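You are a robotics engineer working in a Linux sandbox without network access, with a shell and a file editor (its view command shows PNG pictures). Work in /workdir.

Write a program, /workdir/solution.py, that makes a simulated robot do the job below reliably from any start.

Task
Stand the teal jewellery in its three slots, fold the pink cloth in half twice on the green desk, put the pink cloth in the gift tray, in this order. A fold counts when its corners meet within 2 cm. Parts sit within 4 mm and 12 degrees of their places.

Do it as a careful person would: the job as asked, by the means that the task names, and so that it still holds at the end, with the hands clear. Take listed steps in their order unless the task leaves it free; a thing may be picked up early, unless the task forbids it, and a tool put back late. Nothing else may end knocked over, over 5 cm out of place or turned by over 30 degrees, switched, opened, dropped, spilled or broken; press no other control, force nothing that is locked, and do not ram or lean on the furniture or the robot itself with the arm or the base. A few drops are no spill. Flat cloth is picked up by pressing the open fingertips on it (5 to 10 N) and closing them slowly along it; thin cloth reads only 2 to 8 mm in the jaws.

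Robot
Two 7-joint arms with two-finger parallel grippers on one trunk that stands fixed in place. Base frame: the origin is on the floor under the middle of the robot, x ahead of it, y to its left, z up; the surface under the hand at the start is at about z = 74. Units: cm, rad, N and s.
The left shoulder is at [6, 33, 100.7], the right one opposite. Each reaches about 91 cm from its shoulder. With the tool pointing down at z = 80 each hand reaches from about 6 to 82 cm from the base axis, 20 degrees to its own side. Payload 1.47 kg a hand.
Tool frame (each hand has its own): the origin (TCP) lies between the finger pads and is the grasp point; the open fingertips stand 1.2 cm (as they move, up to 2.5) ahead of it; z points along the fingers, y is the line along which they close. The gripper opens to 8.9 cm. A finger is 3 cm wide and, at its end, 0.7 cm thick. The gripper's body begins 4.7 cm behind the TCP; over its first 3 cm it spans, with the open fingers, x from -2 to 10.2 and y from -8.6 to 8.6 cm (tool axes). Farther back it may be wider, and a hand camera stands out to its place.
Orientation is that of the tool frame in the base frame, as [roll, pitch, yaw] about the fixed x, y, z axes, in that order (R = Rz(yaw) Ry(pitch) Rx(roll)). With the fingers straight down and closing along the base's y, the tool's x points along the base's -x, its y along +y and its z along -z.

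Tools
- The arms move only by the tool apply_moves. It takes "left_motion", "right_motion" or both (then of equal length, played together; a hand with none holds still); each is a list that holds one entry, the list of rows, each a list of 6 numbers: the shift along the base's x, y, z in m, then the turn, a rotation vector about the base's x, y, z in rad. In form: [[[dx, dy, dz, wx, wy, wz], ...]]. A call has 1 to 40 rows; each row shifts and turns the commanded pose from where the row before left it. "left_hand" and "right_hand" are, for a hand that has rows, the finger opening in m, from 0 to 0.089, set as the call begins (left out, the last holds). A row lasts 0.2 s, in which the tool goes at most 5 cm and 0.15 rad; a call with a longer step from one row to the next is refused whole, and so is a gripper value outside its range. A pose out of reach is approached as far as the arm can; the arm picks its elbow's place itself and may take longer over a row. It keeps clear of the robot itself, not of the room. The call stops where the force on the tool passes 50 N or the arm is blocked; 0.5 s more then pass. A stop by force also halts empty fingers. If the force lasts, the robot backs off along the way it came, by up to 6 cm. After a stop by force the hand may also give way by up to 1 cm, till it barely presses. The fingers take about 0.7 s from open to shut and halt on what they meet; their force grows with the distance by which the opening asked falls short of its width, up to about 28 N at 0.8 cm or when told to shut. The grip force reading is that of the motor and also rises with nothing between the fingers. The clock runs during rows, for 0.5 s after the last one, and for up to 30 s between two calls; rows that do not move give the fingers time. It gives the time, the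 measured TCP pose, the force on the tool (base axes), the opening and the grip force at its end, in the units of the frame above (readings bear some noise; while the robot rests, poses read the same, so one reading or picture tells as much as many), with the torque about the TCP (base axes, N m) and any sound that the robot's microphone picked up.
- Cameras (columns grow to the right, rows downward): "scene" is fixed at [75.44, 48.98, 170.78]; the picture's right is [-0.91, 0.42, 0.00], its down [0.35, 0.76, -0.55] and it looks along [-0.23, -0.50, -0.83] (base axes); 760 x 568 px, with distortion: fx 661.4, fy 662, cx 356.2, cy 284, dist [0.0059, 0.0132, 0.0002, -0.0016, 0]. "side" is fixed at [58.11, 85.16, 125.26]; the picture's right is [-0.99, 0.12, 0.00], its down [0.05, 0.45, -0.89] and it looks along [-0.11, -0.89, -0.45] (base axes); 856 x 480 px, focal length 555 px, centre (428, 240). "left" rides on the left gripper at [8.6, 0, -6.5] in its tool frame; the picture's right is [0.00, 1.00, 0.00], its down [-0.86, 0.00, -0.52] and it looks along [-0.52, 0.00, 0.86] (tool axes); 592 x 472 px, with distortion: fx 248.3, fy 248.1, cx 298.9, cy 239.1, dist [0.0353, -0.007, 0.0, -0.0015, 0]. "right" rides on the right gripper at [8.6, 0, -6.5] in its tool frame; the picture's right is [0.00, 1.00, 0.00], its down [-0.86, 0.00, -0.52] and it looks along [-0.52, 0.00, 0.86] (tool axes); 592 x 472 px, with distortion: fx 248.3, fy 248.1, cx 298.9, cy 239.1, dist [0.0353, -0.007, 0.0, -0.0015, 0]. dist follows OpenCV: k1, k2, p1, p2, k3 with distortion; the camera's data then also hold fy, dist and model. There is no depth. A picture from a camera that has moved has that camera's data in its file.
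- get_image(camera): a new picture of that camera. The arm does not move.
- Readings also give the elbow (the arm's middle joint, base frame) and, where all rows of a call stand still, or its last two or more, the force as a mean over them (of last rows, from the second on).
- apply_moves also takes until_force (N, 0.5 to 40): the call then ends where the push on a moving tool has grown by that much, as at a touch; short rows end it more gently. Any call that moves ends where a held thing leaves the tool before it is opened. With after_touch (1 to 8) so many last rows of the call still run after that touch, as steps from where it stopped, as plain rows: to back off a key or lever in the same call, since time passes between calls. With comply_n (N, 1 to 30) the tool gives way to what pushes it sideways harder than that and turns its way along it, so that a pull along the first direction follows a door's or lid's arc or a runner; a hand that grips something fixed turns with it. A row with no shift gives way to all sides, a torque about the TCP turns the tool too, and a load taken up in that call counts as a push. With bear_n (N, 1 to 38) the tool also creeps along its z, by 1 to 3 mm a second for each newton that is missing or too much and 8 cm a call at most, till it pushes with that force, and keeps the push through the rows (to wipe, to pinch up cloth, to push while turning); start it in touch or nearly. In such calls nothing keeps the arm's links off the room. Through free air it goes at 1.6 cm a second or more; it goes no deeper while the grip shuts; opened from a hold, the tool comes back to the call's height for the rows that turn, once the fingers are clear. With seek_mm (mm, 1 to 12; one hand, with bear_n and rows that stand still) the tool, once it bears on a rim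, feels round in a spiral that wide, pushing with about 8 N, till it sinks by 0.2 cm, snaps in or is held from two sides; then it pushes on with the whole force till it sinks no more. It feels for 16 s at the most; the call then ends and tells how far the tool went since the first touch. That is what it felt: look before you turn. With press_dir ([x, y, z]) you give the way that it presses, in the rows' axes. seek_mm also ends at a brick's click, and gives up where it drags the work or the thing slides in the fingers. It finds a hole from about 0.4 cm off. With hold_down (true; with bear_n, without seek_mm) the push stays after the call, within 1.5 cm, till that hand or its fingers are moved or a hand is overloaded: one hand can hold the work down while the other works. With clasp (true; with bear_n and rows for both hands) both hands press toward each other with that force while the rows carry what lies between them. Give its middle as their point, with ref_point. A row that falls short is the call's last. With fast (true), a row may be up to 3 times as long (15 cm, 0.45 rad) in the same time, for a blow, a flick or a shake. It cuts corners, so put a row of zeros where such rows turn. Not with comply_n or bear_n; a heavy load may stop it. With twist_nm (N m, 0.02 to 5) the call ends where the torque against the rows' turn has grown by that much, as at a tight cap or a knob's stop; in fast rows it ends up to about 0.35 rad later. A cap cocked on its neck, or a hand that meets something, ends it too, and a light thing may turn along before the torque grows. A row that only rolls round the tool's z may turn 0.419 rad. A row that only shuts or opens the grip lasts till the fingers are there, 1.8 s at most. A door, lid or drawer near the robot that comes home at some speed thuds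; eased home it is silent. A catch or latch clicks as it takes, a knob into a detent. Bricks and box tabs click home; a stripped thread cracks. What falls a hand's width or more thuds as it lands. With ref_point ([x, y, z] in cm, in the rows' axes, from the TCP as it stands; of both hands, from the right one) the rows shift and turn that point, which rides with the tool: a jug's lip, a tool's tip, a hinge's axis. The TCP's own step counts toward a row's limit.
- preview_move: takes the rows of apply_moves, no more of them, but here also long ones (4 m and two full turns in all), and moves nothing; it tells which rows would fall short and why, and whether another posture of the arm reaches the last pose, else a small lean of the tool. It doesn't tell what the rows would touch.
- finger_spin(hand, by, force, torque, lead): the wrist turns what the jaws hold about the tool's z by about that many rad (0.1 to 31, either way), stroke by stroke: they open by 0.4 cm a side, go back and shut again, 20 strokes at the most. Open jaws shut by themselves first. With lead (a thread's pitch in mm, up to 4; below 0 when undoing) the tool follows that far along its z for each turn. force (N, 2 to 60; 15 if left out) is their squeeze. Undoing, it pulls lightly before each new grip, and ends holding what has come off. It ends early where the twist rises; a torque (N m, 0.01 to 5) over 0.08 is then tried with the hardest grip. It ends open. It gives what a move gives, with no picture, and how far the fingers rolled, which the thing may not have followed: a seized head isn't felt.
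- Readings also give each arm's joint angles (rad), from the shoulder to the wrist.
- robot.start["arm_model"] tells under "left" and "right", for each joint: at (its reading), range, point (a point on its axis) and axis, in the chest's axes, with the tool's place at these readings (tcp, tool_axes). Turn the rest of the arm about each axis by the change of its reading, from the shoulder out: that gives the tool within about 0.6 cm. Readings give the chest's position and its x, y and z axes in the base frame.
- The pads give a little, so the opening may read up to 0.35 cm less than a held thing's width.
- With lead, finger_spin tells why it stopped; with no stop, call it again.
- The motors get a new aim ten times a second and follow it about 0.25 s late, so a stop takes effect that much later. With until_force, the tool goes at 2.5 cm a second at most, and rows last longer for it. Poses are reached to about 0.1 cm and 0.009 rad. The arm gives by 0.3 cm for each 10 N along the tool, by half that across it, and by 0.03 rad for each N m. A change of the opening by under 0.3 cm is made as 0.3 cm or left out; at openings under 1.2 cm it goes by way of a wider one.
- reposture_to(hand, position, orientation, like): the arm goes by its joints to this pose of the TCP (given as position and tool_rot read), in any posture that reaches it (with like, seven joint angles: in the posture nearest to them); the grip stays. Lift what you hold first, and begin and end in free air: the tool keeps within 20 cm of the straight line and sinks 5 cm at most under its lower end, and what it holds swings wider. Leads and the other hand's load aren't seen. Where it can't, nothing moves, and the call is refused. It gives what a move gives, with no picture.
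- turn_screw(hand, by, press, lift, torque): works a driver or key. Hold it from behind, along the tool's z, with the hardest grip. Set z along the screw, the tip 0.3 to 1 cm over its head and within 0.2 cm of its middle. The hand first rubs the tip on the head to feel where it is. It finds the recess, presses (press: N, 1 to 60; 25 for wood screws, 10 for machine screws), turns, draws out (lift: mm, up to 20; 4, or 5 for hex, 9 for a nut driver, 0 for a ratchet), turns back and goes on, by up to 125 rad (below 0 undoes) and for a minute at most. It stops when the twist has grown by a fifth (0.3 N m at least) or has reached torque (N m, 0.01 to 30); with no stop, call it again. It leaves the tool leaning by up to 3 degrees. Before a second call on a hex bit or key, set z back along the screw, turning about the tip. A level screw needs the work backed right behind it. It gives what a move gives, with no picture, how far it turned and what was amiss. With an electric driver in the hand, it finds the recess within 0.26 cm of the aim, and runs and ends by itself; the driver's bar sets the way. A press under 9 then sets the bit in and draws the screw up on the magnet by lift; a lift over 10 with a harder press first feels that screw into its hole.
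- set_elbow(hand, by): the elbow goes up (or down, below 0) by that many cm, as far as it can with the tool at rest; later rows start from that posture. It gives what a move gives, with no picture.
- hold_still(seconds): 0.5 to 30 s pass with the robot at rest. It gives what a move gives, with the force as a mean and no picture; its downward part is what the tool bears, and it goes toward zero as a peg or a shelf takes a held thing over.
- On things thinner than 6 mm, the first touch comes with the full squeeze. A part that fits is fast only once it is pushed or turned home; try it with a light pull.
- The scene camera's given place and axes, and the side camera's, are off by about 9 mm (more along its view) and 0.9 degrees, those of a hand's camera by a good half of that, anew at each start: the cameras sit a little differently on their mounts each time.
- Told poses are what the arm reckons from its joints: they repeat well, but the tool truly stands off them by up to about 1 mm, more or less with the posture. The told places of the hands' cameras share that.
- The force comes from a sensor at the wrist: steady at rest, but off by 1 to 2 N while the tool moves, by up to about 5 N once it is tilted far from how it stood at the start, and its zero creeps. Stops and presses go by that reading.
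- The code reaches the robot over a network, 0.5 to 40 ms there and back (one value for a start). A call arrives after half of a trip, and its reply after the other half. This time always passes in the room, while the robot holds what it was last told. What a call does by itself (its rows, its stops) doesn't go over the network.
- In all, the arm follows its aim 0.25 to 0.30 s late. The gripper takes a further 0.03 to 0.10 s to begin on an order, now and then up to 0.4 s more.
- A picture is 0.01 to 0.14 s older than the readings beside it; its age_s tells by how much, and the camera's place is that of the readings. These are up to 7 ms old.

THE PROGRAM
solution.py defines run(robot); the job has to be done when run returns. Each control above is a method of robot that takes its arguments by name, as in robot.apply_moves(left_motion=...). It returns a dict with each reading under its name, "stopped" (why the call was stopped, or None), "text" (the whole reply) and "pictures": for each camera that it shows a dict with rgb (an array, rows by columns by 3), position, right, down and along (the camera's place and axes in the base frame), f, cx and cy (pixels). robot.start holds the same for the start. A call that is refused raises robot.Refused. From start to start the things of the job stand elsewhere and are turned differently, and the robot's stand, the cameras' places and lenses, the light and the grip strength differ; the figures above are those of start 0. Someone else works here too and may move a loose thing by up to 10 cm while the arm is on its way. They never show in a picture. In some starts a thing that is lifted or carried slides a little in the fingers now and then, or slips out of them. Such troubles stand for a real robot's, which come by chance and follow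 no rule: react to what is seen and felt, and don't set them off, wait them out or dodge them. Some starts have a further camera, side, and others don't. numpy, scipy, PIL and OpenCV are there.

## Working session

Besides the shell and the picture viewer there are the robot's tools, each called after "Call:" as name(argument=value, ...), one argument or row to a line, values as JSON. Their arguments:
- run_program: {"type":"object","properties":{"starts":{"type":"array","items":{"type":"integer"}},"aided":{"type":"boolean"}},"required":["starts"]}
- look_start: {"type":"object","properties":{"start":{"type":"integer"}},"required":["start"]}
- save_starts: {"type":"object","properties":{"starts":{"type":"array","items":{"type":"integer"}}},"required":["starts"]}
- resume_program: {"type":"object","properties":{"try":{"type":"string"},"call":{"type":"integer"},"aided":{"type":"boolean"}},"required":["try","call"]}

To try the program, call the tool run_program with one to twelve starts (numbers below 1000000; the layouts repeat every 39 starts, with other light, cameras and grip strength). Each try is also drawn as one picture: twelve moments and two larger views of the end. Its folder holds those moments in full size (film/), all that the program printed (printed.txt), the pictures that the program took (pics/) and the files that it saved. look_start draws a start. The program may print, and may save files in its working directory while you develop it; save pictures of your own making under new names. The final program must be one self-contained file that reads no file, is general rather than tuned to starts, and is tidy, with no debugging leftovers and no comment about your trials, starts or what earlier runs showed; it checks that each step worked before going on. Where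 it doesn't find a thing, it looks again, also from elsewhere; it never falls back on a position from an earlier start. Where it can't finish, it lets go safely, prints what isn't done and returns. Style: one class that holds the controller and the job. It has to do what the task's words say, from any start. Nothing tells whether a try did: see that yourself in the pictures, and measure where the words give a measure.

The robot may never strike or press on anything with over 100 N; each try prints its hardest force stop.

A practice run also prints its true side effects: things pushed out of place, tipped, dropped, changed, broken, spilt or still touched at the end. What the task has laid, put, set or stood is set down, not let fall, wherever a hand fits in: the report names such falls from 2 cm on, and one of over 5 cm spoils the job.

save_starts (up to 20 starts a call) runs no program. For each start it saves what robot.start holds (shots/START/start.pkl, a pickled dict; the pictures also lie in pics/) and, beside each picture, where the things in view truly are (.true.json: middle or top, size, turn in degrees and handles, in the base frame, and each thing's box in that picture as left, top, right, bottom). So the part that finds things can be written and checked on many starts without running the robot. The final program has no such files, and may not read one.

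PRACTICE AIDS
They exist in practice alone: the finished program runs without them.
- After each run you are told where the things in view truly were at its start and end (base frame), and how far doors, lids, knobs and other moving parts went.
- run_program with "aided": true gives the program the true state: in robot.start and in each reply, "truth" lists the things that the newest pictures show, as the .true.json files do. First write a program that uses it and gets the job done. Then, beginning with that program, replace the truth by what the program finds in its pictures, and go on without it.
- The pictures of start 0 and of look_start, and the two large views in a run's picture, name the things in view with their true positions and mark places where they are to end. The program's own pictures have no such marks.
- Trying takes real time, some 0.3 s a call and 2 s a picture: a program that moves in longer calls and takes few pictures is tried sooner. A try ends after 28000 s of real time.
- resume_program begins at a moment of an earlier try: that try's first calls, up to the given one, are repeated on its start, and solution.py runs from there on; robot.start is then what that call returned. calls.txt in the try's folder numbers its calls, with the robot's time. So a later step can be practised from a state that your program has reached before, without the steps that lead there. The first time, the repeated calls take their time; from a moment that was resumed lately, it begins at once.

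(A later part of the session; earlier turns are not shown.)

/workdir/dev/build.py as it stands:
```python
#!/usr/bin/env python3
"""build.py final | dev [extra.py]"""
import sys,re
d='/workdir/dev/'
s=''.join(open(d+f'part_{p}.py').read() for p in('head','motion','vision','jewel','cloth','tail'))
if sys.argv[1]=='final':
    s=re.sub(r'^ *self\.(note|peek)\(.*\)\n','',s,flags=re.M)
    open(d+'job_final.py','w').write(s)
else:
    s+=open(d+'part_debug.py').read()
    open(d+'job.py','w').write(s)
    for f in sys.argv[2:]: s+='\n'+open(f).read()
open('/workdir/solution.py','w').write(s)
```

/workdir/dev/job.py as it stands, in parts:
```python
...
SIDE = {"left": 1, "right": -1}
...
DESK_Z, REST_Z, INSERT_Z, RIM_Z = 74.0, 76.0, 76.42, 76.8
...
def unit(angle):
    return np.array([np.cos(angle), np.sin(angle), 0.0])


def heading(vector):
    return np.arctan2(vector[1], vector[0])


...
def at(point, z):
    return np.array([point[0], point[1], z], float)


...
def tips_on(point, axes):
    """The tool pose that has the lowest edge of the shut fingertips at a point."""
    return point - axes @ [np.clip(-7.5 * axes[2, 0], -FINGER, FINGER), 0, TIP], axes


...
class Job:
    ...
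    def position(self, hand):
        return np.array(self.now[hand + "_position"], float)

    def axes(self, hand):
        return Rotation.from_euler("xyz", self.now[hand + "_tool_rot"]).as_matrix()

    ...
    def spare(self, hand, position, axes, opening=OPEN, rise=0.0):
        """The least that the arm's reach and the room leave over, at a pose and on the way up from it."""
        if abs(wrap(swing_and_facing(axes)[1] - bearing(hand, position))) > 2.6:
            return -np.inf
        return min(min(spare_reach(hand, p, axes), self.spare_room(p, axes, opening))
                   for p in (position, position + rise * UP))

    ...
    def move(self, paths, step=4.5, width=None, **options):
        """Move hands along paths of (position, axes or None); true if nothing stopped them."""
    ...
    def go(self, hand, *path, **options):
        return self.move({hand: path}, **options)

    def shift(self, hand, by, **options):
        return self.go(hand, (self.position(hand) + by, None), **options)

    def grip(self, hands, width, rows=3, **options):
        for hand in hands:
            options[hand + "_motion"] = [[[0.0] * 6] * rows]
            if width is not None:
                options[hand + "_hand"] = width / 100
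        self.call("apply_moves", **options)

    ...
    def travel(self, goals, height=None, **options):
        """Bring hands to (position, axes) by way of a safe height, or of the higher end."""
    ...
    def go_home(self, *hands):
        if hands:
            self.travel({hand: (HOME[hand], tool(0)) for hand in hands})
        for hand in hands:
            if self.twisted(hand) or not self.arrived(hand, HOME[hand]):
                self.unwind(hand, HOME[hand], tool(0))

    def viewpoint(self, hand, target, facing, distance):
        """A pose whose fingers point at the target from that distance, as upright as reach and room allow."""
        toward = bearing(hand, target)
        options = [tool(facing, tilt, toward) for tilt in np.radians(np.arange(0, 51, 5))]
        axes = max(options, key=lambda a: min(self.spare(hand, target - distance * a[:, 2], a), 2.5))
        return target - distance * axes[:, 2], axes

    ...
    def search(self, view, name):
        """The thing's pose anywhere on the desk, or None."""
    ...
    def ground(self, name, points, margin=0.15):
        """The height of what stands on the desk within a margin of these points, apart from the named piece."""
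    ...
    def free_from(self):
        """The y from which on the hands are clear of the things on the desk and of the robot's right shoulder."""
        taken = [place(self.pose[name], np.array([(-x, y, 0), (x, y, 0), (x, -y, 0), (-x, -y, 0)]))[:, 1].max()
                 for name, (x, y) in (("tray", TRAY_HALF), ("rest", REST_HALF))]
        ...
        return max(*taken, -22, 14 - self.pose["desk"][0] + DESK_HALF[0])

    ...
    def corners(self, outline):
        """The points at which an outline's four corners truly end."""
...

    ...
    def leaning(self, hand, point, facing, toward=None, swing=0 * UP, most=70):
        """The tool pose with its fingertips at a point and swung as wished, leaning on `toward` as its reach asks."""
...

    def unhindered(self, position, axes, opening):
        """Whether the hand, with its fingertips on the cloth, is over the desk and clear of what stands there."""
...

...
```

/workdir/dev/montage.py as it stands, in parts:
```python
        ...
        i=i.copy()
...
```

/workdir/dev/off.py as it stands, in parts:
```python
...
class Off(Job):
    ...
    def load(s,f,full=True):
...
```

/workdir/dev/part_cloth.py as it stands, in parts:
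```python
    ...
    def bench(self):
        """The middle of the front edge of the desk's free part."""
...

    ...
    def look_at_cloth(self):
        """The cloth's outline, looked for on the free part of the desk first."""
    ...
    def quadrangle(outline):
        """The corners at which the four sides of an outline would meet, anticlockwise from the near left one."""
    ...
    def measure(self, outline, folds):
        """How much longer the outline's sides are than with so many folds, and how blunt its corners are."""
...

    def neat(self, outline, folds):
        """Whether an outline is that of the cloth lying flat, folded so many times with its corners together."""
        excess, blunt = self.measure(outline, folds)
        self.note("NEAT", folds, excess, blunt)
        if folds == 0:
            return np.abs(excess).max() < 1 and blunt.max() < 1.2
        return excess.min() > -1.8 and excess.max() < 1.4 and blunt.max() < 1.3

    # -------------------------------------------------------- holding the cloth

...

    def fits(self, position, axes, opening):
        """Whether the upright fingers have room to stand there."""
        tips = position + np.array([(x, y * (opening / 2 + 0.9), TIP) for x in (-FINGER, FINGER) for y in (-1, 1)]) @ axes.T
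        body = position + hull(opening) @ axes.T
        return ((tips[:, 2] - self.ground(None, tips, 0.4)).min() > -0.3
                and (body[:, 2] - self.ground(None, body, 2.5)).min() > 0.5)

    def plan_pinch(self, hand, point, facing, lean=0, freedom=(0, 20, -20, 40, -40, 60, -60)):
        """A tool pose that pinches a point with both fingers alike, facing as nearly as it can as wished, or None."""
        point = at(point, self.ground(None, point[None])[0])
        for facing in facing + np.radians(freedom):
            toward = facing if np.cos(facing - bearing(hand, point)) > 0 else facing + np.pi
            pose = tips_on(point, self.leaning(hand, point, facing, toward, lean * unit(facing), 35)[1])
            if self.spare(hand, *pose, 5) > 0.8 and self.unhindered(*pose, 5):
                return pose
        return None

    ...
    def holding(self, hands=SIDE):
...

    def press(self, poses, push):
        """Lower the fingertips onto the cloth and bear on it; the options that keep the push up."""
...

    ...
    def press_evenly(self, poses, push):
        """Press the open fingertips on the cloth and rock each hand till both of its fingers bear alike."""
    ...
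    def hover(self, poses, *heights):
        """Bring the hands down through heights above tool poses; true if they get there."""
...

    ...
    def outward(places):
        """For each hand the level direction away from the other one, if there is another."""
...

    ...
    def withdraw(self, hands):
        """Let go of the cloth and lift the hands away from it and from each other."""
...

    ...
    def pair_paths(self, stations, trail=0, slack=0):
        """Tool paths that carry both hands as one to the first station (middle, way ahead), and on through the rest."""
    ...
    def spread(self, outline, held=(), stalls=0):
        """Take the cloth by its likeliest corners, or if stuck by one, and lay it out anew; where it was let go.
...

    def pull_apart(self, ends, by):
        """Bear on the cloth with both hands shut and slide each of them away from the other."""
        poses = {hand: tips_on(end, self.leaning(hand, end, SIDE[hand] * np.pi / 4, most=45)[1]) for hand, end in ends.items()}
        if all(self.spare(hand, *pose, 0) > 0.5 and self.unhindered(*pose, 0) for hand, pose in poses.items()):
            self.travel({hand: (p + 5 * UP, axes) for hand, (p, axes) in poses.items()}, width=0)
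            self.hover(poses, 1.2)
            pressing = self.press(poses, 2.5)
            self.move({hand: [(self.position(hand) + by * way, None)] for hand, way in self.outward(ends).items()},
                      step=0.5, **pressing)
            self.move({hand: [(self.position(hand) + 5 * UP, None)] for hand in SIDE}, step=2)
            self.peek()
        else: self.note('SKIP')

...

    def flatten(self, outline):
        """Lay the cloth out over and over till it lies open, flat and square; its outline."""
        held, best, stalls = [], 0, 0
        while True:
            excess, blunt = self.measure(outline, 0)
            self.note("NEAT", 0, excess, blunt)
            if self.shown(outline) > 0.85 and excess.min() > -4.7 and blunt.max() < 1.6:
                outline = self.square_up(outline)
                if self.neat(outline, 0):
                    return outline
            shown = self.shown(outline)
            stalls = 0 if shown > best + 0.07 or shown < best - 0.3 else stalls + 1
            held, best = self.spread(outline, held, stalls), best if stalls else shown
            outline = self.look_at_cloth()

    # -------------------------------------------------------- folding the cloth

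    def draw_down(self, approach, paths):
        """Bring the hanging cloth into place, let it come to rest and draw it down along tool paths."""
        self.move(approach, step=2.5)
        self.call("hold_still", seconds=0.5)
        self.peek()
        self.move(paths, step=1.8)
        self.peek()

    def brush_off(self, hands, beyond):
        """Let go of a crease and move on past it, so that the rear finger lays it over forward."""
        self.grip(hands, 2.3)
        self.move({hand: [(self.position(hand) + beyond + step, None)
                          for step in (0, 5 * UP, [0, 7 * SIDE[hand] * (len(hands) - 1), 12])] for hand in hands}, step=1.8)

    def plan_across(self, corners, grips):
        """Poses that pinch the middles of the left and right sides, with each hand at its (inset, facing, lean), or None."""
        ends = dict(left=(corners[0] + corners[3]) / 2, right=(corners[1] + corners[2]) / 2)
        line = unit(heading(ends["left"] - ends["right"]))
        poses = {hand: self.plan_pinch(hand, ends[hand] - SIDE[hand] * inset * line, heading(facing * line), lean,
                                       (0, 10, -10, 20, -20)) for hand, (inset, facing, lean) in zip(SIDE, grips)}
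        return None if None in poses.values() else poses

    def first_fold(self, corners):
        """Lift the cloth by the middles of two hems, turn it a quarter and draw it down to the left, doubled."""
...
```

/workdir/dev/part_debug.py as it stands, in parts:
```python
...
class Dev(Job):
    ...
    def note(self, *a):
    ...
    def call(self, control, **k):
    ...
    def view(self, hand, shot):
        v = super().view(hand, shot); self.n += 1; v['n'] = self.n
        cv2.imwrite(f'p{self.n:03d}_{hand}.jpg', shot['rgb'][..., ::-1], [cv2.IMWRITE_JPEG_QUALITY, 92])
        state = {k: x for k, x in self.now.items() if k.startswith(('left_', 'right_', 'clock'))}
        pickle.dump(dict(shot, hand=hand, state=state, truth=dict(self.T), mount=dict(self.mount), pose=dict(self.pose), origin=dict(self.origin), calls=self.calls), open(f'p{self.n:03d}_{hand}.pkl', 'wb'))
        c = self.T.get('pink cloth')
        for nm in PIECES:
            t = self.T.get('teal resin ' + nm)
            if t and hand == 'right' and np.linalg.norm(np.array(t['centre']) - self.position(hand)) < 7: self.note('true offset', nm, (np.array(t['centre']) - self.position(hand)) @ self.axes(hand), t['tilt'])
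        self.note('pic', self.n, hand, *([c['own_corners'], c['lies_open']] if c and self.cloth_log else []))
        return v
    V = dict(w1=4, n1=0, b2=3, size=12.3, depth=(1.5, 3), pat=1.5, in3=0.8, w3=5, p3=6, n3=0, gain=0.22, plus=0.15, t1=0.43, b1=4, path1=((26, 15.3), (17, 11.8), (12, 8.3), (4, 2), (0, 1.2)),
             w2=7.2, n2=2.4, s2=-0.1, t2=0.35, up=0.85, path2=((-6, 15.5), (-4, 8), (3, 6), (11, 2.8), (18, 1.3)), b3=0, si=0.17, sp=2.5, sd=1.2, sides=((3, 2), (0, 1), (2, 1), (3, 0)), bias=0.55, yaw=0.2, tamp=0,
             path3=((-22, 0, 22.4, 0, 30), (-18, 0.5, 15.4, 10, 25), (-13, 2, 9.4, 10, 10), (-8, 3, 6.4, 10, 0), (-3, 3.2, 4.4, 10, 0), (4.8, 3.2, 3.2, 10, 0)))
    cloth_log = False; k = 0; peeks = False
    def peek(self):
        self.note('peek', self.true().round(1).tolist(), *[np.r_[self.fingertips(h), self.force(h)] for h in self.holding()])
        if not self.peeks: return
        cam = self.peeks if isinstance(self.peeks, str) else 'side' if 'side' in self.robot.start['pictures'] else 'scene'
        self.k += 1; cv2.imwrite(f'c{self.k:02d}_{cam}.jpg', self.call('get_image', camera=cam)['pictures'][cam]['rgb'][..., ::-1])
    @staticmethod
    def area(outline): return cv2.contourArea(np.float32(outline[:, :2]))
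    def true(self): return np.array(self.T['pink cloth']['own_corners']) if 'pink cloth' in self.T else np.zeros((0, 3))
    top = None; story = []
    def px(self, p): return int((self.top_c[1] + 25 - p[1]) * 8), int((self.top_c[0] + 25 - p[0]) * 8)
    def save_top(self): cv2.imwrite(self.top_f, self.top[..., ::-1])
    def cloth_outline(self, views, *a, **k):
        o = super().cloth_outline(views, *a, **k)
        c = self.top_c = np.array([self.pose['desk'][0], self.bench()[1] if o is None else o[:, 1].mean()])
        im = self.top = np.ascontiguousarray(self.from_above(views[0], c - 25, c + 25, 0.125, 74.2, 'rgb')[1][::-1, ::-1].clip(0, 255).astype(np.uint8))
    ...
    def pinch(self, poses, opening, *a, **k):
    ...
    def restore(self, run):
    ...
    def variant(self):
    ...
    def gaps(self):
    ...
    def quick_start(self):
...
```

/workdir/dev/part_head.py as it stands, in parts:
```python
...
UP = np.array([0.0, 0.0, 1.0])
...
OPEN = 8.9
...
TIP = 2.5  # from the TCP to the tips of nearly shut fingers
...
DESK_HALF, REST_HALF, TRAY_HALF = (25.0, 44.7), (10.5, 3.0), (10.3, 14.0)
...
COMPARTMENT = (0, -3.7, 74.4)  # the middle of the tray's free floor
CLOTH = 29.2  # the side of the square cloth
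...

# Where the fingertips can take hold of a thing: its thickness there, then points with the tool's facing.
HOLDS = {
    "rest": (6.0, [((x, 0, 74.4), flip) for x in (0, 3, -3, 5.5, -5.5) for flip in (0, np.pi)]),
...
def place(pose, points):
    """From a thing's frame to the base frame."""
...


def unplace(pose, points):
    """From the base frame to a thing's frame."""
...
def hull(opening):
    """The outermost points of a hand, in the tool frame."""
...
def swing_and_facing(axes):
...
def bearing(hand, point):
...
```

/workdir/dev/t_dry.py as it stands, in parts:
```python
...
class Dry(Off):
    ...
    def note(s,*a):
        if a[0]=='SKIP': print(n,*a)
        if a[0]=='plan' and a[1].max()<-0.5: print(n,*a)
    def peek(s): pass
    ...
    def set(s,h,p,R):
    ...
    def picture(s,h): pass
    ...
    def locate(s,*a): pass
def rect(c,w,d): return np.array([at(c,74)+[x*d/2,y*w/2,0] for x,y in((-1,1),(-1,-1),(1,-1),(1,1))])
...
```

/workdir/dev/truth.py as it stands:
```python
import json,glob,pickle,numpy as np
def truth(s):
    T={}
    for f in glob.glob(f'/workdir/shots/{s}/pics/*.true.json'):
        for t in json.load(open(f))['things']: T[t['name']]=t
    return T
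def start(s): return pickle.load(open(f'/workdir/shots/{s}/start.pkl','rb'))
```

View /workdir/view/a.png

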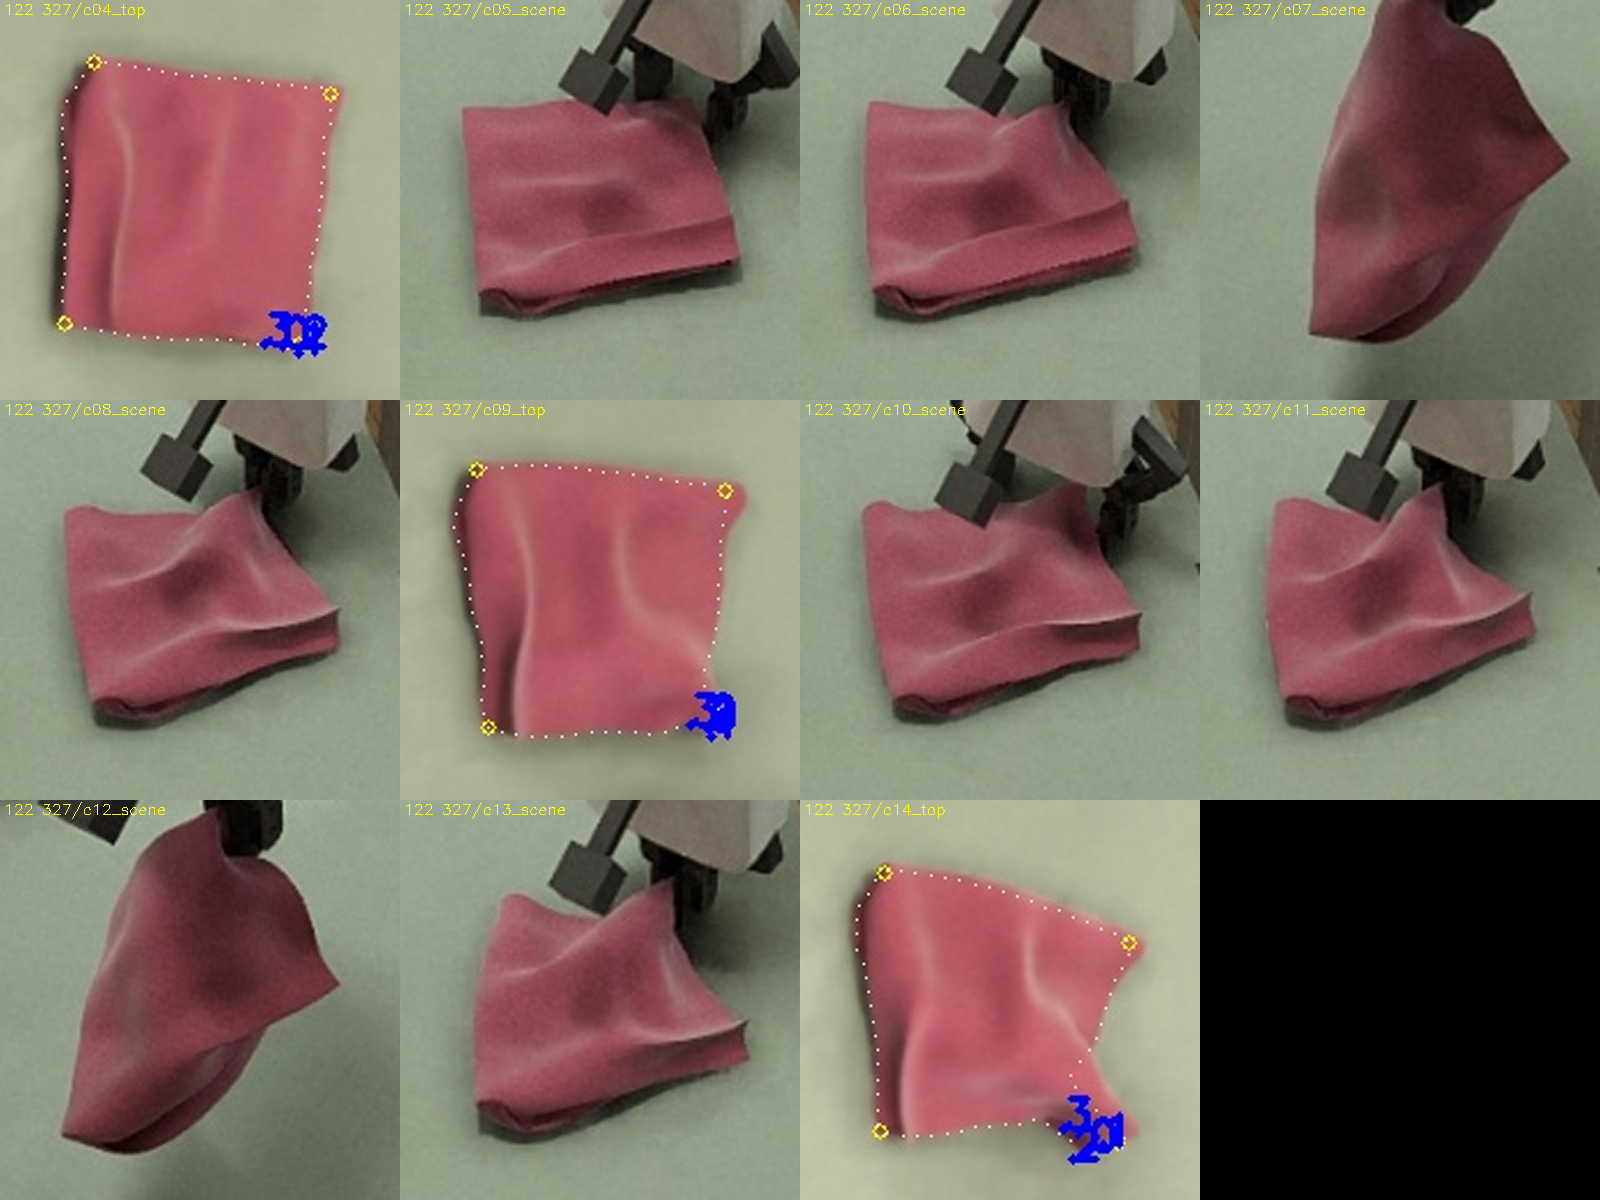

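```bash
cd /workdir; for s in 471 477 486 464; do echo == $s; grep -v "^   " runs/120_start$s/log.txt | grep -E " square |SKIP|R square_up end|NEAT|R spread begin" | sed -E 's/np.float64//g; s/R square_up end.*top/END/; s/R spread begin.*/spread/; s/\(([0-9]\.[0-9])[0-9]*\)/\1/g; s/ +/ /g; s/#[0-9]+ //' | awk '/square/{p=1} p' | cut -c1-100 | head -17; done; grep -E "R laid|R free|TOP 9|peek" runs/122_start327/log.txt | sed -n 6,9p | cut -c1-200
```

```text
== 471
 360.5 square -0.06 {(3, 2): 0.8, (0, 1): 1.3, (2, 1): 1.4, (3, 0): 1.0}
 396.3 square 0.93 {(0, 1): 1.4}
 396.3 SKIP
 397.7 square 0.94 {(0, 1): 1.4}
 397.7 SKIP
 399.1 square 0.85 {(0, 1): 1.4}
 399.1 SKIP
 400.5 square 0.89 {(0, 1): 1.5}
 400.5 SKIP
 401.8 END 0.9 1.98 [-2.06 -1.6 -1.05 -0.39]
 401.8 NEAT 0 [-1.82 -0.24 -0.42 -0.2 ] [0.38 1.31 0.23 0.97]
 401.8 spread
 450.1 NEAT 0 [-0.44 0.12 -1.19 -0.06] [0.99 0.65 0.75 0.25]
 450.1 square -0.58 {(3, 2): 1.0, (0, 1): 0.7}
 470.3 square -0.78 {(3, 2): 1.1}
 483.0 square -0.33 {(3, 2): 1.3}
 495.0 square -0.54 {(3, 2): 1.3}
== 477
 408.0 square 0.26 {(3, 2): 1.2, (2, 1): 0.8, (3, 0): 1.1}
 408.0 SKIP
 408.0 SKIP
 408.0 SKIP
 409.3 square 0.22 {(3, 2): 1.2, (2, 1): 0.9, (3, 0): 1.1}
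 409.3 SKIP
 409.3 SKIP
 409.3 SKIP
 410.7 square 0.22 {(3, 2): 1.2, (3, 0): 1.1}
 410.7 SKIP
 410.7 SKIP
 412.0 square 0.21 {(3, 2): 1.1, (3, 0): 1.1}
 412.0 SKIP
 412.0 SKIP
 413.4 square 0.11 {(3, 2): 1.1, (3, 0): 1.1}
 413.4 SKIP
 413.4 SKIP
== 486
 376.3 square -0.23 {(3, 2): 1.5, (0, 1): 1.0, (2, 1): 1.8, (3, 0): 0.6}
 387.1 SKIP
 387.1 SKIP
 398.4 square -0.34 {(0, 1): 1.1, (2, 1): 1.8}
 398.4 END 0.8 -1.33 [-1.01 -2.53 -1.18 0.36]
 398.4 NEAT 0 [-1.22 -2.79 -0.17 0.61] [0.79 0.75 1.06 0.37]
 398.4 spread
 443.8 NEAT 0 [-0.64 -1.6 -0.69 0.09] [0.46 0.62 1.42 0.51]
 443.8 square -0.52 {(3, 2): 0.8, (0, 1): 0.8, (2, 1): 1.3}
 473.9 square -0.79 {(2, 1): 0.8}
 486.7 square -1.03 {(2, 1): 1.1}
 500.6 square -0.98 {(2, 1): 1.0}
 514.7 square -1.03 {(3, 2): 1.5}
 528.0 END 0.8 -1.61 [ 0.02 -1.6 -1.26 0.32]
 528.0 NEAT 0 [ 0.11 -1.3 -0.1 0.39] [0.31 0.25 1.06 0.2 ]
 528.0 spread
== 464
 160.6 square 0.52 {(3, 2): 2.1, (0, 1): 1.1, (2, 1): 1.4, (3, 0): 0.6}
 171.7 SKIP
 180.5 SKIP
 183.4 square -1.3 {(3, 2): 1.8, (0, 1): 0.9, (3, 0): 0.8}
 183.4 END 1.5 -2.77 [-0.66 -0.05 -5.56 -0.62]
 183.4 NEAT 0 [-0.8 0.48 -2.62 -0.66] [0.42 0.28 0.26 0.2 ]
 183.4 spread
 231.6 NEAT 0 [ 0.05 -0.77 -1.8 -3.23] [0.36 0.64 0.97 0.54]
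 231.6 square 0.92 {(3, 2): 1.3, (2, 1): 0.8, (3, 0): 2.1}
 231.6 SKIP
 253.1 square 0.81 {(3, 2): 1.1, (3, 0): 2.0}
 253.1 END 1.7 2.14 [ 0.29 0.01 -0.98 -5.7 ]
 253.1 NEAT 0 [ 0.15 0.17 -1.32 -3.05] [0.39 0.33 0.83 0.26]
 253.1 spread
 302.2 NEAT 0 [-2.01 -0.02 -0.36 -1.31] [0.26 0.27 0.45 0.22]
 302.2 square -0.17 {(3, 2): 0.6, (0, 1): 1.5, (3, 0): 1.1}
 302.2 SKIP
 291.3 #41 peek [[37.6, 2.4, 75.4], [37.3, 2.3, 75.2], [37.6, 2.4, 75.5], [38.1, 2.9, 74.5]] [37.59  2.41 74.38  0.3  -0.2   0.2 ]
 291.3 #42 R laid along [-0.  -0.3 -0.   0.7] across [-0.   0.1 -0.   0.1] up [1.  0.8 1.1 0.1] w 0.28
 296.9 #47 TOP 9 0.22 [[36.9, 2.1, 75.1], [36.6, 1.9, 75.1], [37.2, 2.1, 75.0], [37.2, 3.1, 74.7]] [0.4, 0.6, 1.0, 1.0, 0.3, 1.3]
 296.9 #47 R free [[-0.2, -0.1], [-0.5, -0.0], [0.0, -0.3], [0.7, 0.4]] z [1.1 1.1 1.  0.7] max 1.3 top 3.1
```

```bash
cd /workdir/dev; cat > t_skip.py <<'EOF'
from off import *
import glob,pickle,re
for run in sorted(glob.glob('/workdir/runs/120_*')):
    L=[l for l in open(run+'/log.txt') if not l.startswith('   ')]; k=None; seen=0
    for i,l in enumerate(L):
        m=re.search(r'TOP (\d+)',l)
        if m: k=int(m[1])
        if ' square ' in l and any('SKIP' in x for x in L[i+1:i+4]) and seen<2:
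            seen+=1; P=pickle.load(open(f'{run}/c{k:02d}_top.pkl','rb')); j=Off(); j.pose=P['pose']; j.seated=[]; 
            C=j.corners(P['outline']); spots=[at(c+2*unit(heading(C.mean(0)-c)),DESK_Z) for c in C]; out=[]
            for pair in ((3,2),(0,1),(2,1),(3,0),(3,1),(0,2)):
                for h,c in zip(SIDE,pair):
                    pose=tips_on(spots[c],j.leaning(h,spots[c],SIDE[h]*np.pi/4,most=45)[1]); sp=j.spare(h,*pose,0)
                    if sp<=0.5: out.append(f'{h[0]}{c}:reach{sp:.1f}')
                    elif not j.unhindered(*pose,0): out.append(f'{h[0]}{c}:hind')
            print(run[-3:],'front',round(j.pose['desk'][0]-25),'free',round(j.free_from()),(C[:,:2]).round().astype(int).tolist(),*sorted(set(out)))
EOF
cat off.py | head -20; python3 t_skip.py; cat t_dry.py | sed -n 30,60p
```

```text
"""offline Job"""
import sys,glob,pickle,time,os; sys.path.insert(0,'/workdir/dev')
from job import *
from montage import mont,save
import types
class Off(Job):
    def __init__(s,start=None):
        super().__init__(types.SimpleNamespace(start=start or {}))
    def note(s,*a): print(*a)
    def load(s,f,full=True):
        P=pickle.load(open(f,'rb')); s.now.update(P['state']); s.P=P
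        if full and 'mount' in P: s.mount=dict(P['mount']); s.pose=dict(P['pose']); s.origin=dict(P['origin'])
        return s.view('left' if 'left' in os.path.basename(f) else 'right',P)
def tposes(T): return {'tray':np.r_[T['blue gift tray']['centre'][:2],np.radians(T['blue gift tray']['yaw'])],'rest':np.r_[T['jewellery rest']['centre'][:2],np.radians(T['jewellery rest']['yaw'])],'desk':np.r_[T['green desk']['top'][:2],0]}
464 front 45 free 0 [[53, 37], [51, 7], [80, 8], [79, 35]] r2:hind
464 front 45 free 0 [[50, 31], [52, 4], [82, 7], [77, 35]] r2:hind
471 front 30 free -16 [[30, 19], [31, -8], [60, -8], [59, 21]] l0:hind r0:hind
471 front 30 free -16 [[30, 19], [31, -8], [60, -8], [59, 21]] l0:hind r0:hind
477 front 50 free 4 [[50, 43], [49, 14], [77, 13], [78, 41]] l0:hind r0:hind r1:hind r2:hind
477 front 50 free 4 [[50, 43], [49, 14], [77, 13], [78, 41]] r0:hind r1:hind r2:hind
481 front 50 free -7 [[56, 26], [56, -2], [85, 1], [86, 26]] r2:hind
481 front 50 free -7 [[59, 30], [57, 1], [85, -2], [87, 26]] l2:hind r2:hind
    def picture(s,h): pass
    def cloth_outline(s,*a): return np.array([s.bench()])
    def relocate(s,name,goal,lift): s.pose[name]=goal
    def locate(s,*a): pass
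def rect(c,w,d): return np.array([at(c,74)+[x*d/2,y*w/2,0] for x,y in((-1,1),(-1,-1),(1,-1),(1,1))])
rng=np.random.default_rng(int(sys.argv[1]) if len(sys.argv)>1 else 0)
for n in range(39):
    T=truth(n); d=np.zeros(2)
    if len(sys.argv)>1:
        for _ in range(99):
            d=unit(rng.uniform(0,7))[:2]*rng.uniform(4,10); j=Dry(T,d); Q=place(j.pose['tray'],np.array([(x,y,0) for x in(-10.3,10.3) for y in(-14,14)]))
            if j.on_desk(Q,0).all() and gap_to_box(j.pose['tray'],TRAY_HALF,place(j.pose['rest'],[(x,0,0) for x in(-10,0,10)])).min()>3: break
    j=Dry(T,d)
    try: j.park_rest()
    except RuntimeError as e: print(n,e); continue
    b=j.bench(); out=[]
    taken=max(place(j.pose[name], np.array([(-x, y, 0), (x, y, 0), (x, -y, 0), (-x, -y, 0)]))[:, 1].max() for name, (x, y) in (("tray", TRAY_HALF), ("rest", REST_HALF)))
    ye=max(j.free_from() + 27, min(j.pose['desk'][1]+44.7 - 8, 18))+1; S=rect([b[0]+17,ye-7.3],14.6,29.2)
    for st,f in (('s',lambda:j.stretch(rect(b+[18.5,0,0],29.2,29.2)) or 1),('f1',lambda:j.first_fold(rect(b+[17,0,0],29.2,29.2))),('t',lambda:j.tamp(S[3],S[0]) or 1),('f2',lambda:j.second_fold(S)),('pk',lambda:j.pack() or 1)):
        j.stage=''
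        j.stage='l'+st
        if st!='pk': j.look_at_cloth()
        else: j.travel({'left': (j.bench() + [8, 9, 23], tool(0, np.radians(29)))}); j.go_home('left')
        j.stage=st
        if not f(): out.append(st+' NONE')
    out+=[f'{k[0]} {k[1]} {v[0]:.1f} {v[1:]}' for k,v in j.worst.items() if k[0] and v[0]<(1 if k[1]=='clear' else -0.2)]
    if out: print(n,b[:2].round(),f'room {b[1]-taken:.0f}',out)
```

```bash
cd /workdir; python3 - <<'EOF'
p='dev/part_cloth.py'; s=open(p).read()
def cut(s,a,b): 
    i=s.index(a); k=s.index(b,i) if b else len(s); return s[:i],s[k:]
h,t=cut(s,'    def fits(self','    def plan_pinch(self'); s=h+t
h,t=cut(s,'    def pull_apart','    @staticmethod\n    def shown')
s=h+'''    def plan_touch(self, hand, corner, middle):
        """A tool pose with the shut fingertips on the cloth just within a corner, or None."""
        spots = [at(corner + inset * unit(heading(middle - corner)), DESK_Z) for inset in (2, 3, 4)]
        poses = (tips_on(spot, self.leaning(hand, spot, facing, most=45)[1])
                 for facing in (SIDE[hand] * np.pi / 4, 0) for spot in spots)
        return next((pose for pose in poses if self.spare(hand, *pose, 0) > 0.5 and self.unhindered(*pose, 0)), None)

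    def pull_apart(self, corners, pair, by):
        """Bear on two corners of the cloth and slide each away from the other; false if they are out of reach."""
        ends = {hand: corners[corner] for hand, corner in zip(SIDE, pair)}
        poses = {hand: self.plan_touch(hand, end, corners.mean(0)) for hand, end in ends.items()}
        if None in poses.values():
            self.note('SKIP')
            return False
        self.travel({hand: (p + 5 * UP, axes) for hand, (p, axes) in poses.items()}, width=0)
        self.hover(poses, 1.2)
        pressing = self.press(poses, 2.5)
        self.move({hand: [(self.position(hand) + by * way, None)] for hand, way in self.outward(ends).items()},
                  step=0.5, **pressing)
        self.move({hand: [(self.position(hand) + 5 * UP, None)] for hand in SIDE}, step=2)
        self.peek()
        return True

    def square_up(self, outline):
        """Draw the ridges out of the open cloth's sides, or else the skew out of its diagonals; its outline."""
        for slack in (0.5, 0.9, 1.1):
            corners = self.corners(outline)
            spans = np.linalg.norm(corners[:, None] - corners, axis=2)
            pulls = {side: (CLOTH - spans[side]) / 2 + 0.5 for side in ((3, 2), (0, 1), (2, 1), (3, 0))
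                     if spans[side] < CLOTH - slack}
            skew = spans[0, 2] - spans[3, 1]
            if not pulls and abs(skew) > 0.5 + slack:
                pulls = {(3, 1) if skew > 0 else (0, 2): 0.22 * abs(skew) + 0.15}
            self.note("square", skew, pulls)
            if slack > 0.5 and max(pulls.values(), default=0) > 1.7:
                break
            if not sum(self.pull_apart(corners, pair, by) for pair, by in pulls.items()):
                break
            outline = self.look_at_cloth()
        return outline

'''+t
h,t=cut(s,'    def neat(self','    # -------------------------------------------------------- holding')
s=h+'''    def neat(self, outline, folds, slack=0):
        """Whether an outline is that of the cloth lying flat, folded so many times with its corners together."""
        (excess, blunt), (short, long, rounded) = self.measure(outline, folds), np.add(NEAT[folds], slack)
        self.note("NEAT", folds, excess, blunt, self.shown(outline))
        return excess.min() > -short and excess.max() < long and blunt.max() < rounded

'''+t
h,t=cut(s,'    def flatten(self',None)
s=h+'''    def flatten(self, outline):
        """Lay the cloth out over and over till it lies open, flat and square; its outline."""
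        held, best, stalls, slack = [], 0, 0, 0
        while True:
            excess, blunt = self.measure(outline, 0)
            self.note("NEAT", 0, excess, blunt)
            if self.shown(outline) > 0.85 and excess.min() > -3.5 and blunt.max() < 1.6:
                outline = self.square_up(outline)
                if self.neat(outline, 0, slack):
                    return outline
                slack = min(slack + 0.25, 0.5)
            shown = self.shown(outline)
            stalls = 0 if shown > best + 0.07 or shown < best - 0.3 else stalls + 1
            held, best = self.spread(outline, held, stalls), best if stalls else shown
            outline = self.look_at_cloth()

    # -------------------------------------------------------- folding the cloth

    def draw_down(self, approach, paths):
        """Bring the hanging cloth into place, let it come to rest and draw it down along tool paths."""
        self.move(approach, step=2.5)
        self.call("hold_still", seconds=0.5)
        self.peek()
        self.move(paths, step=1.8)
        self.peek()

    def brush_off(self, beyond):
        """Let go of a crease and move on past it, so that the rear fingers lay it over forward."""
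        self.grip(SIDE, 2.3)
        self.move({hand: [(self.position(hand) + beyond + step, None) for step in (0, 5 * UP, [0, 7 * side, 12])]
                   for hand, side in SIDE.items()}, step=1.8)

    def plan_across(self, corners, grips):
        """Poses that pinch the middles of the left and right sides, with each hand at its (inset, facing, lean), or None."""
        ends = dict(left=(corners[0] + corners[3]) / 2, right=(corners[1] + corners[2]) / 2)
        line = unit(heading(ends["left"] - ends["right"]))
        poses = {hand: self.plan_pinch(hand, ends[hand] - SIDE[hand] * inset * line, heading(facing * line), lean,
                                       (0, 10, -10, 20, -20)) for hand, (inset, facing, lean) in zip(SIDE, grips)}
        return None if None in poses.values() else poses

    def first_fold(self, outline):
        """Lift the cloth by the middles of two hems, turn it a quarter and draw it down to the left, doubled."""
        poses = self.plan_across(self.corners(outline), [(2.3, 1, 0), (2.3, 1, 0)])
        if poses is None:
            self.spread(outline)
        elif self.pinch(poses, 4, 8) == list(SIDE):
            left_edge = self.pose["desk"][1] + DESK_HALF[1]
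            end = at((self.bench()[0] + 17, max(self.free_from() + 27, min(left_edge - 8, 18))), DESK_Z)
            stations = [(end + [0, -back, height], -np.pi / 2) for back, height in FIRST_FOLD]
            self.draw_down(*self.pair_paths(stations, -0.43))
            self.brush_off(np.array([0, 4, 0]))
        else:
            self.withdraw(SIDE)

    def second_fold(self, outline):
        """Lift the strip by the middles of its long sides and draw it over the desk's front edge, doubled."""
        corners = self.corners(outline)
        poses = (self.plan_across(corners, [(2, 1, -0.37), (2.4, -1, 0)])
                 or self.plan_across(corners, [(2, 1, 0), (2.4, -1, -0.37)]))
        if poses and self.pinch(poses, 7.2, 8, narrow=2.4) == list(SIDE):
            edge = at((self.bench()[0], self.free_from() + 16), DESK_Z)
            stations = [(edge + [ahead, 0, height], 0) for ahead, height in SECOND_FOLD]
            self.draw_down(*self.pair_paths(stations, 0.35, -0.1))
            self.brush_off(np.array([3, 0, 0]))
        elif poses:
            self.withdraw(SIDE)

    def corner_path(self, end, inward, steps):
        """Tool poses for the held corner, each so far toward the cloth's middle from a point and so high above it."""
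        poses = (self.leaning("right", end + along * inward + height * UP, heading(inward)) for along, height in steps)
        return [tips_on(position + TIP * axes[:, 2], axes) for position, axes in poses]

    def take_corner(self, outline, push):
        """Take the folded cloth's open corner and lift it; where it lay and the way to the middle from there, or None.

        The half open fingers run onto the corner, so that its hems guide all four layers to the same place between them.
        """
        corners = self.quadrangle(outline)
        corner, inward = corners[1], unit(heading(corners[3] - corners[1]))
        pose = self.plan_pinch("right", corner - 0.5 * inward, heading(inward), 0, (0, 10, -10))
        if pose is None:
            return None
        self.travel({"right": (pose[0] + 5 * UP, pose[1])}, width=4.5)
        self.hover({"right": pose}, 1.2)
        pressing = self.press({"right": pose}, 3)
        self.shift("right", (1.3 + push) * inward, step=0.5, **pressing)
        self.peek()
        self.grip(["right"], 0, rows=1, **pressing)
        self.peek()
        self.go("right", *self.corner_path(corner, inward, ((6, 4), (11, 14), (16, 22))), step=2.5)
        return (corner, inward) if self.holding(["right"]) else None

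    def lay_by_corner(self, approach, path):
        """Let the cloth hang from its open corner, which rounds both creases where they belong, and lay it down."""
        self.draw_down({"right": approach}, {"right": path[:-1]})
        self.go("right", path[-1], step=0.5, until_force=5)
        self.peek()
        self.grip(["right"], 3.6)
        self.shift("right", 8 * UP, step=2)

    def even_up(self, outline):
        """Bring the corners of the folded cloth together and lay it down again where it was."""
        self.go_home("left")
        taken = self.take_corner(outline, self.V['push1'])
        if taken:
            corner, inward = taken
            first, *path = self.corner_path(corner + inward, inward, LAYING)
            self.lay_by_corner([first], path)

    def plan_packing(self):
        """The tool path that lays the cloth along a diagonal of the compartment, clear of the jewellery."""
        middle, plans = place(self.pose["tray"], COMPARTMENT), []
        for rank, diagonal in enumerate(self.pose["tray"][2] + np.radians([45, 135, -135, -45])):
            path = self.corner_path(middle - 8 * unit(diagonal), unit(diagonal), ((LAYING[0][0], 29), *LAYING))
            body = np.concatenate([position + hull(3.6) @ axes.T for position, axes in path])
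            room = min((body[:, 2] - self.ground(None, body, 2.5)).min(), *(self.spare("right", *pose, 3.6) for pose in path))
            lean = np.linalg.norm(swing_and_facing(path[-1][1])[0])
            plans.append((min(room, 1) - lean - rank / 10, path))
        self.note("plan", np.array([p[0] for p in plans]))
        return max(plans, key=lambda plan: plan[0])[1]

    def pack(self, outline):
        """Carry the folded cloth by its open corner into the compartment; true if it lies there neatly."""
        self.go_home("left")
        self.locate("tray", "right")
        if not self.take_corner(outline, self.V['push2']):
            return False
        above, first, *path = self.plan_packing()
        self.lay_by_corner([(at(self.position("right"), above[0][2]), None), above, first], path)
        return self.packed()

    def packed(self):
        """Look whether the cloth lies folded in the tray's compartment."""
        target, views = place(self.pose["tray"], COMPARTMENT), []
        for facing in (-0.9, 0.9):
            self.travel({"right": self.viewpoint("right", target, bearing("right", target) + facing, 22)}, width=OPEN)
            views.append(self.picture("right"))
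            pose = self.search(views[-1], "tray")
            self.note("tray", pose, self.pose["tray"])
            if pose is not None:
                self.pose["tray"] = pose
        outline = self.cloth_outline(views, COMPARTMENT[2] + 0.3)
        if outline is None:
            return False
        reach = np.abs(unplace(self.pose["tray"], outline) - COMPARTMENT)[:, :2].max()
        self.note("reach", reach)
        return self.neat(outline, 2, 0.5) and reach < 10.8

    def fold(self):
        """Fold the cloth twice, looking at it after each step and starting over where it is not neat; its outline."""
        outline = self.look_at_cloth()
        while True:
            outline = self.flatten(outline)
            for step, folds in ((self.first_fold, 1), (self.second_fold, 2), (self.even_up, 2)):
                step(outline)
                outline = self.look_at_cloth()
                if not self.neat(outline, folds):
                    break
            else:
                return outline

    def fold_and_pack(self):
        while not self.done["put the cloth in the tray"]:
            self.done["fold the cloth twice"] = False
            outline = self.fold()
            self.done["fold the cloth twice"] = True
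            self.done["put the cloth in the tray"] = self.pack(outline)
'''
open(p,'w').write(s)
p='dev/part_head.py'; s=open(p).read()
s=s.replace('''
# Where the fingertips can''','''
# After so many folds: how far a side of a neat outline may fall short or run over, and how blunt a corner may be.
NEAT = ((1.2, 1.2, 1.3), (2.2, 1.6, 1.5), (3.2, 2.4, 2.6))

# Ways of the fingertips as they lay the cloth down: distances along the desk, each with its height.
FIRST_FOLD = ((26, 15.3), (17, 11.8), (12, 8.3), (4, 2), (0, 1.2))
SECOND_FOLD = ((-6, 15.5), (-4, 8), (3, 6), (11, 2.8), (18, 1.3))
LAYING = ((16, 22), (16, 16.5), (10.5, 9.3), (4, 3.2), (0, 0.4))

# Where the fingertips can''')
open(p,'w').write(s)
import re
p='dev/part_debug.py'; s=open(p).read()
i=s.index('    V = dict('); k=s.index('    cloth_log')
s=s[:i]+"    V = dict(push1=2.3, push2=1.0)\n"+s[k:]
s=s.replace("self.note('peek', self.true().round(1).tolist(),","self.note('peek', self.true().round(1).tolist(), self.T.get('pink cloth', {}).get('centre'),")
open(p,'w').write(s)
p='dev/t_dry.py'; s=open(p).read()
i=s.index("    for st,f in ((")
s=s[:i]+'''    K=rect([b[0]+13.5,j.free_from()+16],14.4,14.4); j.corners=j.quadrangle=lambda o:o; j.packed=lambda:1; j.spread=lambda o:out.append('F1 NONE')
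    tk=j.take_corner; j.take_corner=lambda *a: tk(*a) or out.append('take NONE')
    for st,f in (('f1',lambda:j.first_fold(rect(b+[17,0,0],29.2,29.2))),('f2',lambda:j.second_fold(S)),('ev',lambda:j.even_up(K)),('pk',lambda:j.pack(K))):
        j.stage='l'+st
        j.look_at_cloth()
        j.stage=st
        f()
    out+=[f'{k[0]} {k[1]} {v[0]:.1f} {v[1:]}' for k,v in j.worst.items() if k[0] and v[0]<(1 if k[1]=='clear' else -0.2)]
    if out: print(n,b[:2].round(),f'room {b[1]-taken:.0f}',out)
'''
s=s.replace("if a[0]=='plan' and a[1].max()<-0.5: print(n,*a)","if a[0]=='plan' and a[1].max()<0.75: print(n,a[0],a[1].round(1))")
s=s.replace("    def picture(s,h): pass","    def picture(s,h): pass\n    def press_evenly(s,poses,push): return s.press(poses,push)")
open(p,'w').write(s)
EOF
cat > dev/x39.py <<'EOF'
class Enough(Exception): pass
def rel(j):
    C = j.true(); return f"{(C - C.mean(0))[:, :2].round(1).tolist()} z {np.round(C[:, 2] - 74, 1)} max {max(j.gaps())} top {j.T['pink cloth']['top_z'] - 74:.1f}"
def gap1(j):
    G = j.gaps(); return min(max(G[0], G[2]), max(G[1], G[3]))
def gap3(j):
    C = j.true(); return round(float(np.linalg.norm(C[:, None] - C, axis=2).max()), 1)
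def wrap_stage(j, name, st):
    f = getattr(j, name)
    def g(*a, **k):
        st['folding'] = name not in ('pack', 'spread')
        if name == 'pack': st['folding'] = True
        j.note('R', name, 'begin'); r = f(*a, **k); j.note('R', name, 'end', r if isinstance(r, (bool, np.bool_)) else '', rel(j))
        j.story.append({'first_fold': f"F1={gap1(j)}", 'second_fold': f'F2={gap3(j)}', 'even_up': f'E={gap3(j)}', 'pack': f'P={gap3(j)}{"" if r else "x"}', 'spread': ''}[name]); st['folding'] = name != 'pack' and st['folding']; return r
    setattr(j, name, g)
def MAIN(j):
    look = j.look_at_cloth; st = dict(folding=False); neat = j.neat; limit = 430
    if j.now['clock'] > 1:
        v = j.variant(); j.restore(v['run']); j.V = dict(j.V, **v); j.peeks = v.get('cam', False); limit = j.now['clock'] + 100
    else: j.quick_start()
    def limited():
        if j.now['clock'] > limit + 130 * st['folding']: raise Enough
        return look()
    def lenient(o, folds, slack=0):
        r = neat(o, folds, slack)
        if folds and not r: j.story.append('x')
        return r if folds == 0 else gap1(j) < 3.5 and max(j.gaps()) > 25 if folds == 1 else gap3(j) < 6
    j.look_at_cloth = limited; j.neat = lenient
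    for n in ('first_fold', 'second_fold', 'even_up', 'pack', 'spread'): wrap_stage(j, n, st)
    try: j.fold_and_pack()
    except Enough: pass
    finally: print(' '.join(str(x) for x in j.story if x != '').replace(' 0.', ' .'))
EOF
python3 dev/build.py dev dev/x39.py; python3 -c "import solution"; cd dev; timeout 500 python3 t_dry.py 2>&1 | cut -c1-260 | head -50
```

```text
9 [50. 21.] room 22 ["f2 clear 0.4 ('r', '[68. 10. 77.]', '[-0.   0.5 -0.8]', -102)"]
13 [50. 10.] room 22 ["f1 apart -2.0 ('l', '[78. -5. 91.]', '[ 0.3 -0.6 -0.8]', 0)"]
22 [50. 13.] room 28 ["f1 apart -2.0 ('l', '[78. -5. 91.]', '[ 0.3 -0.6 -0.8]', 0)"]
```

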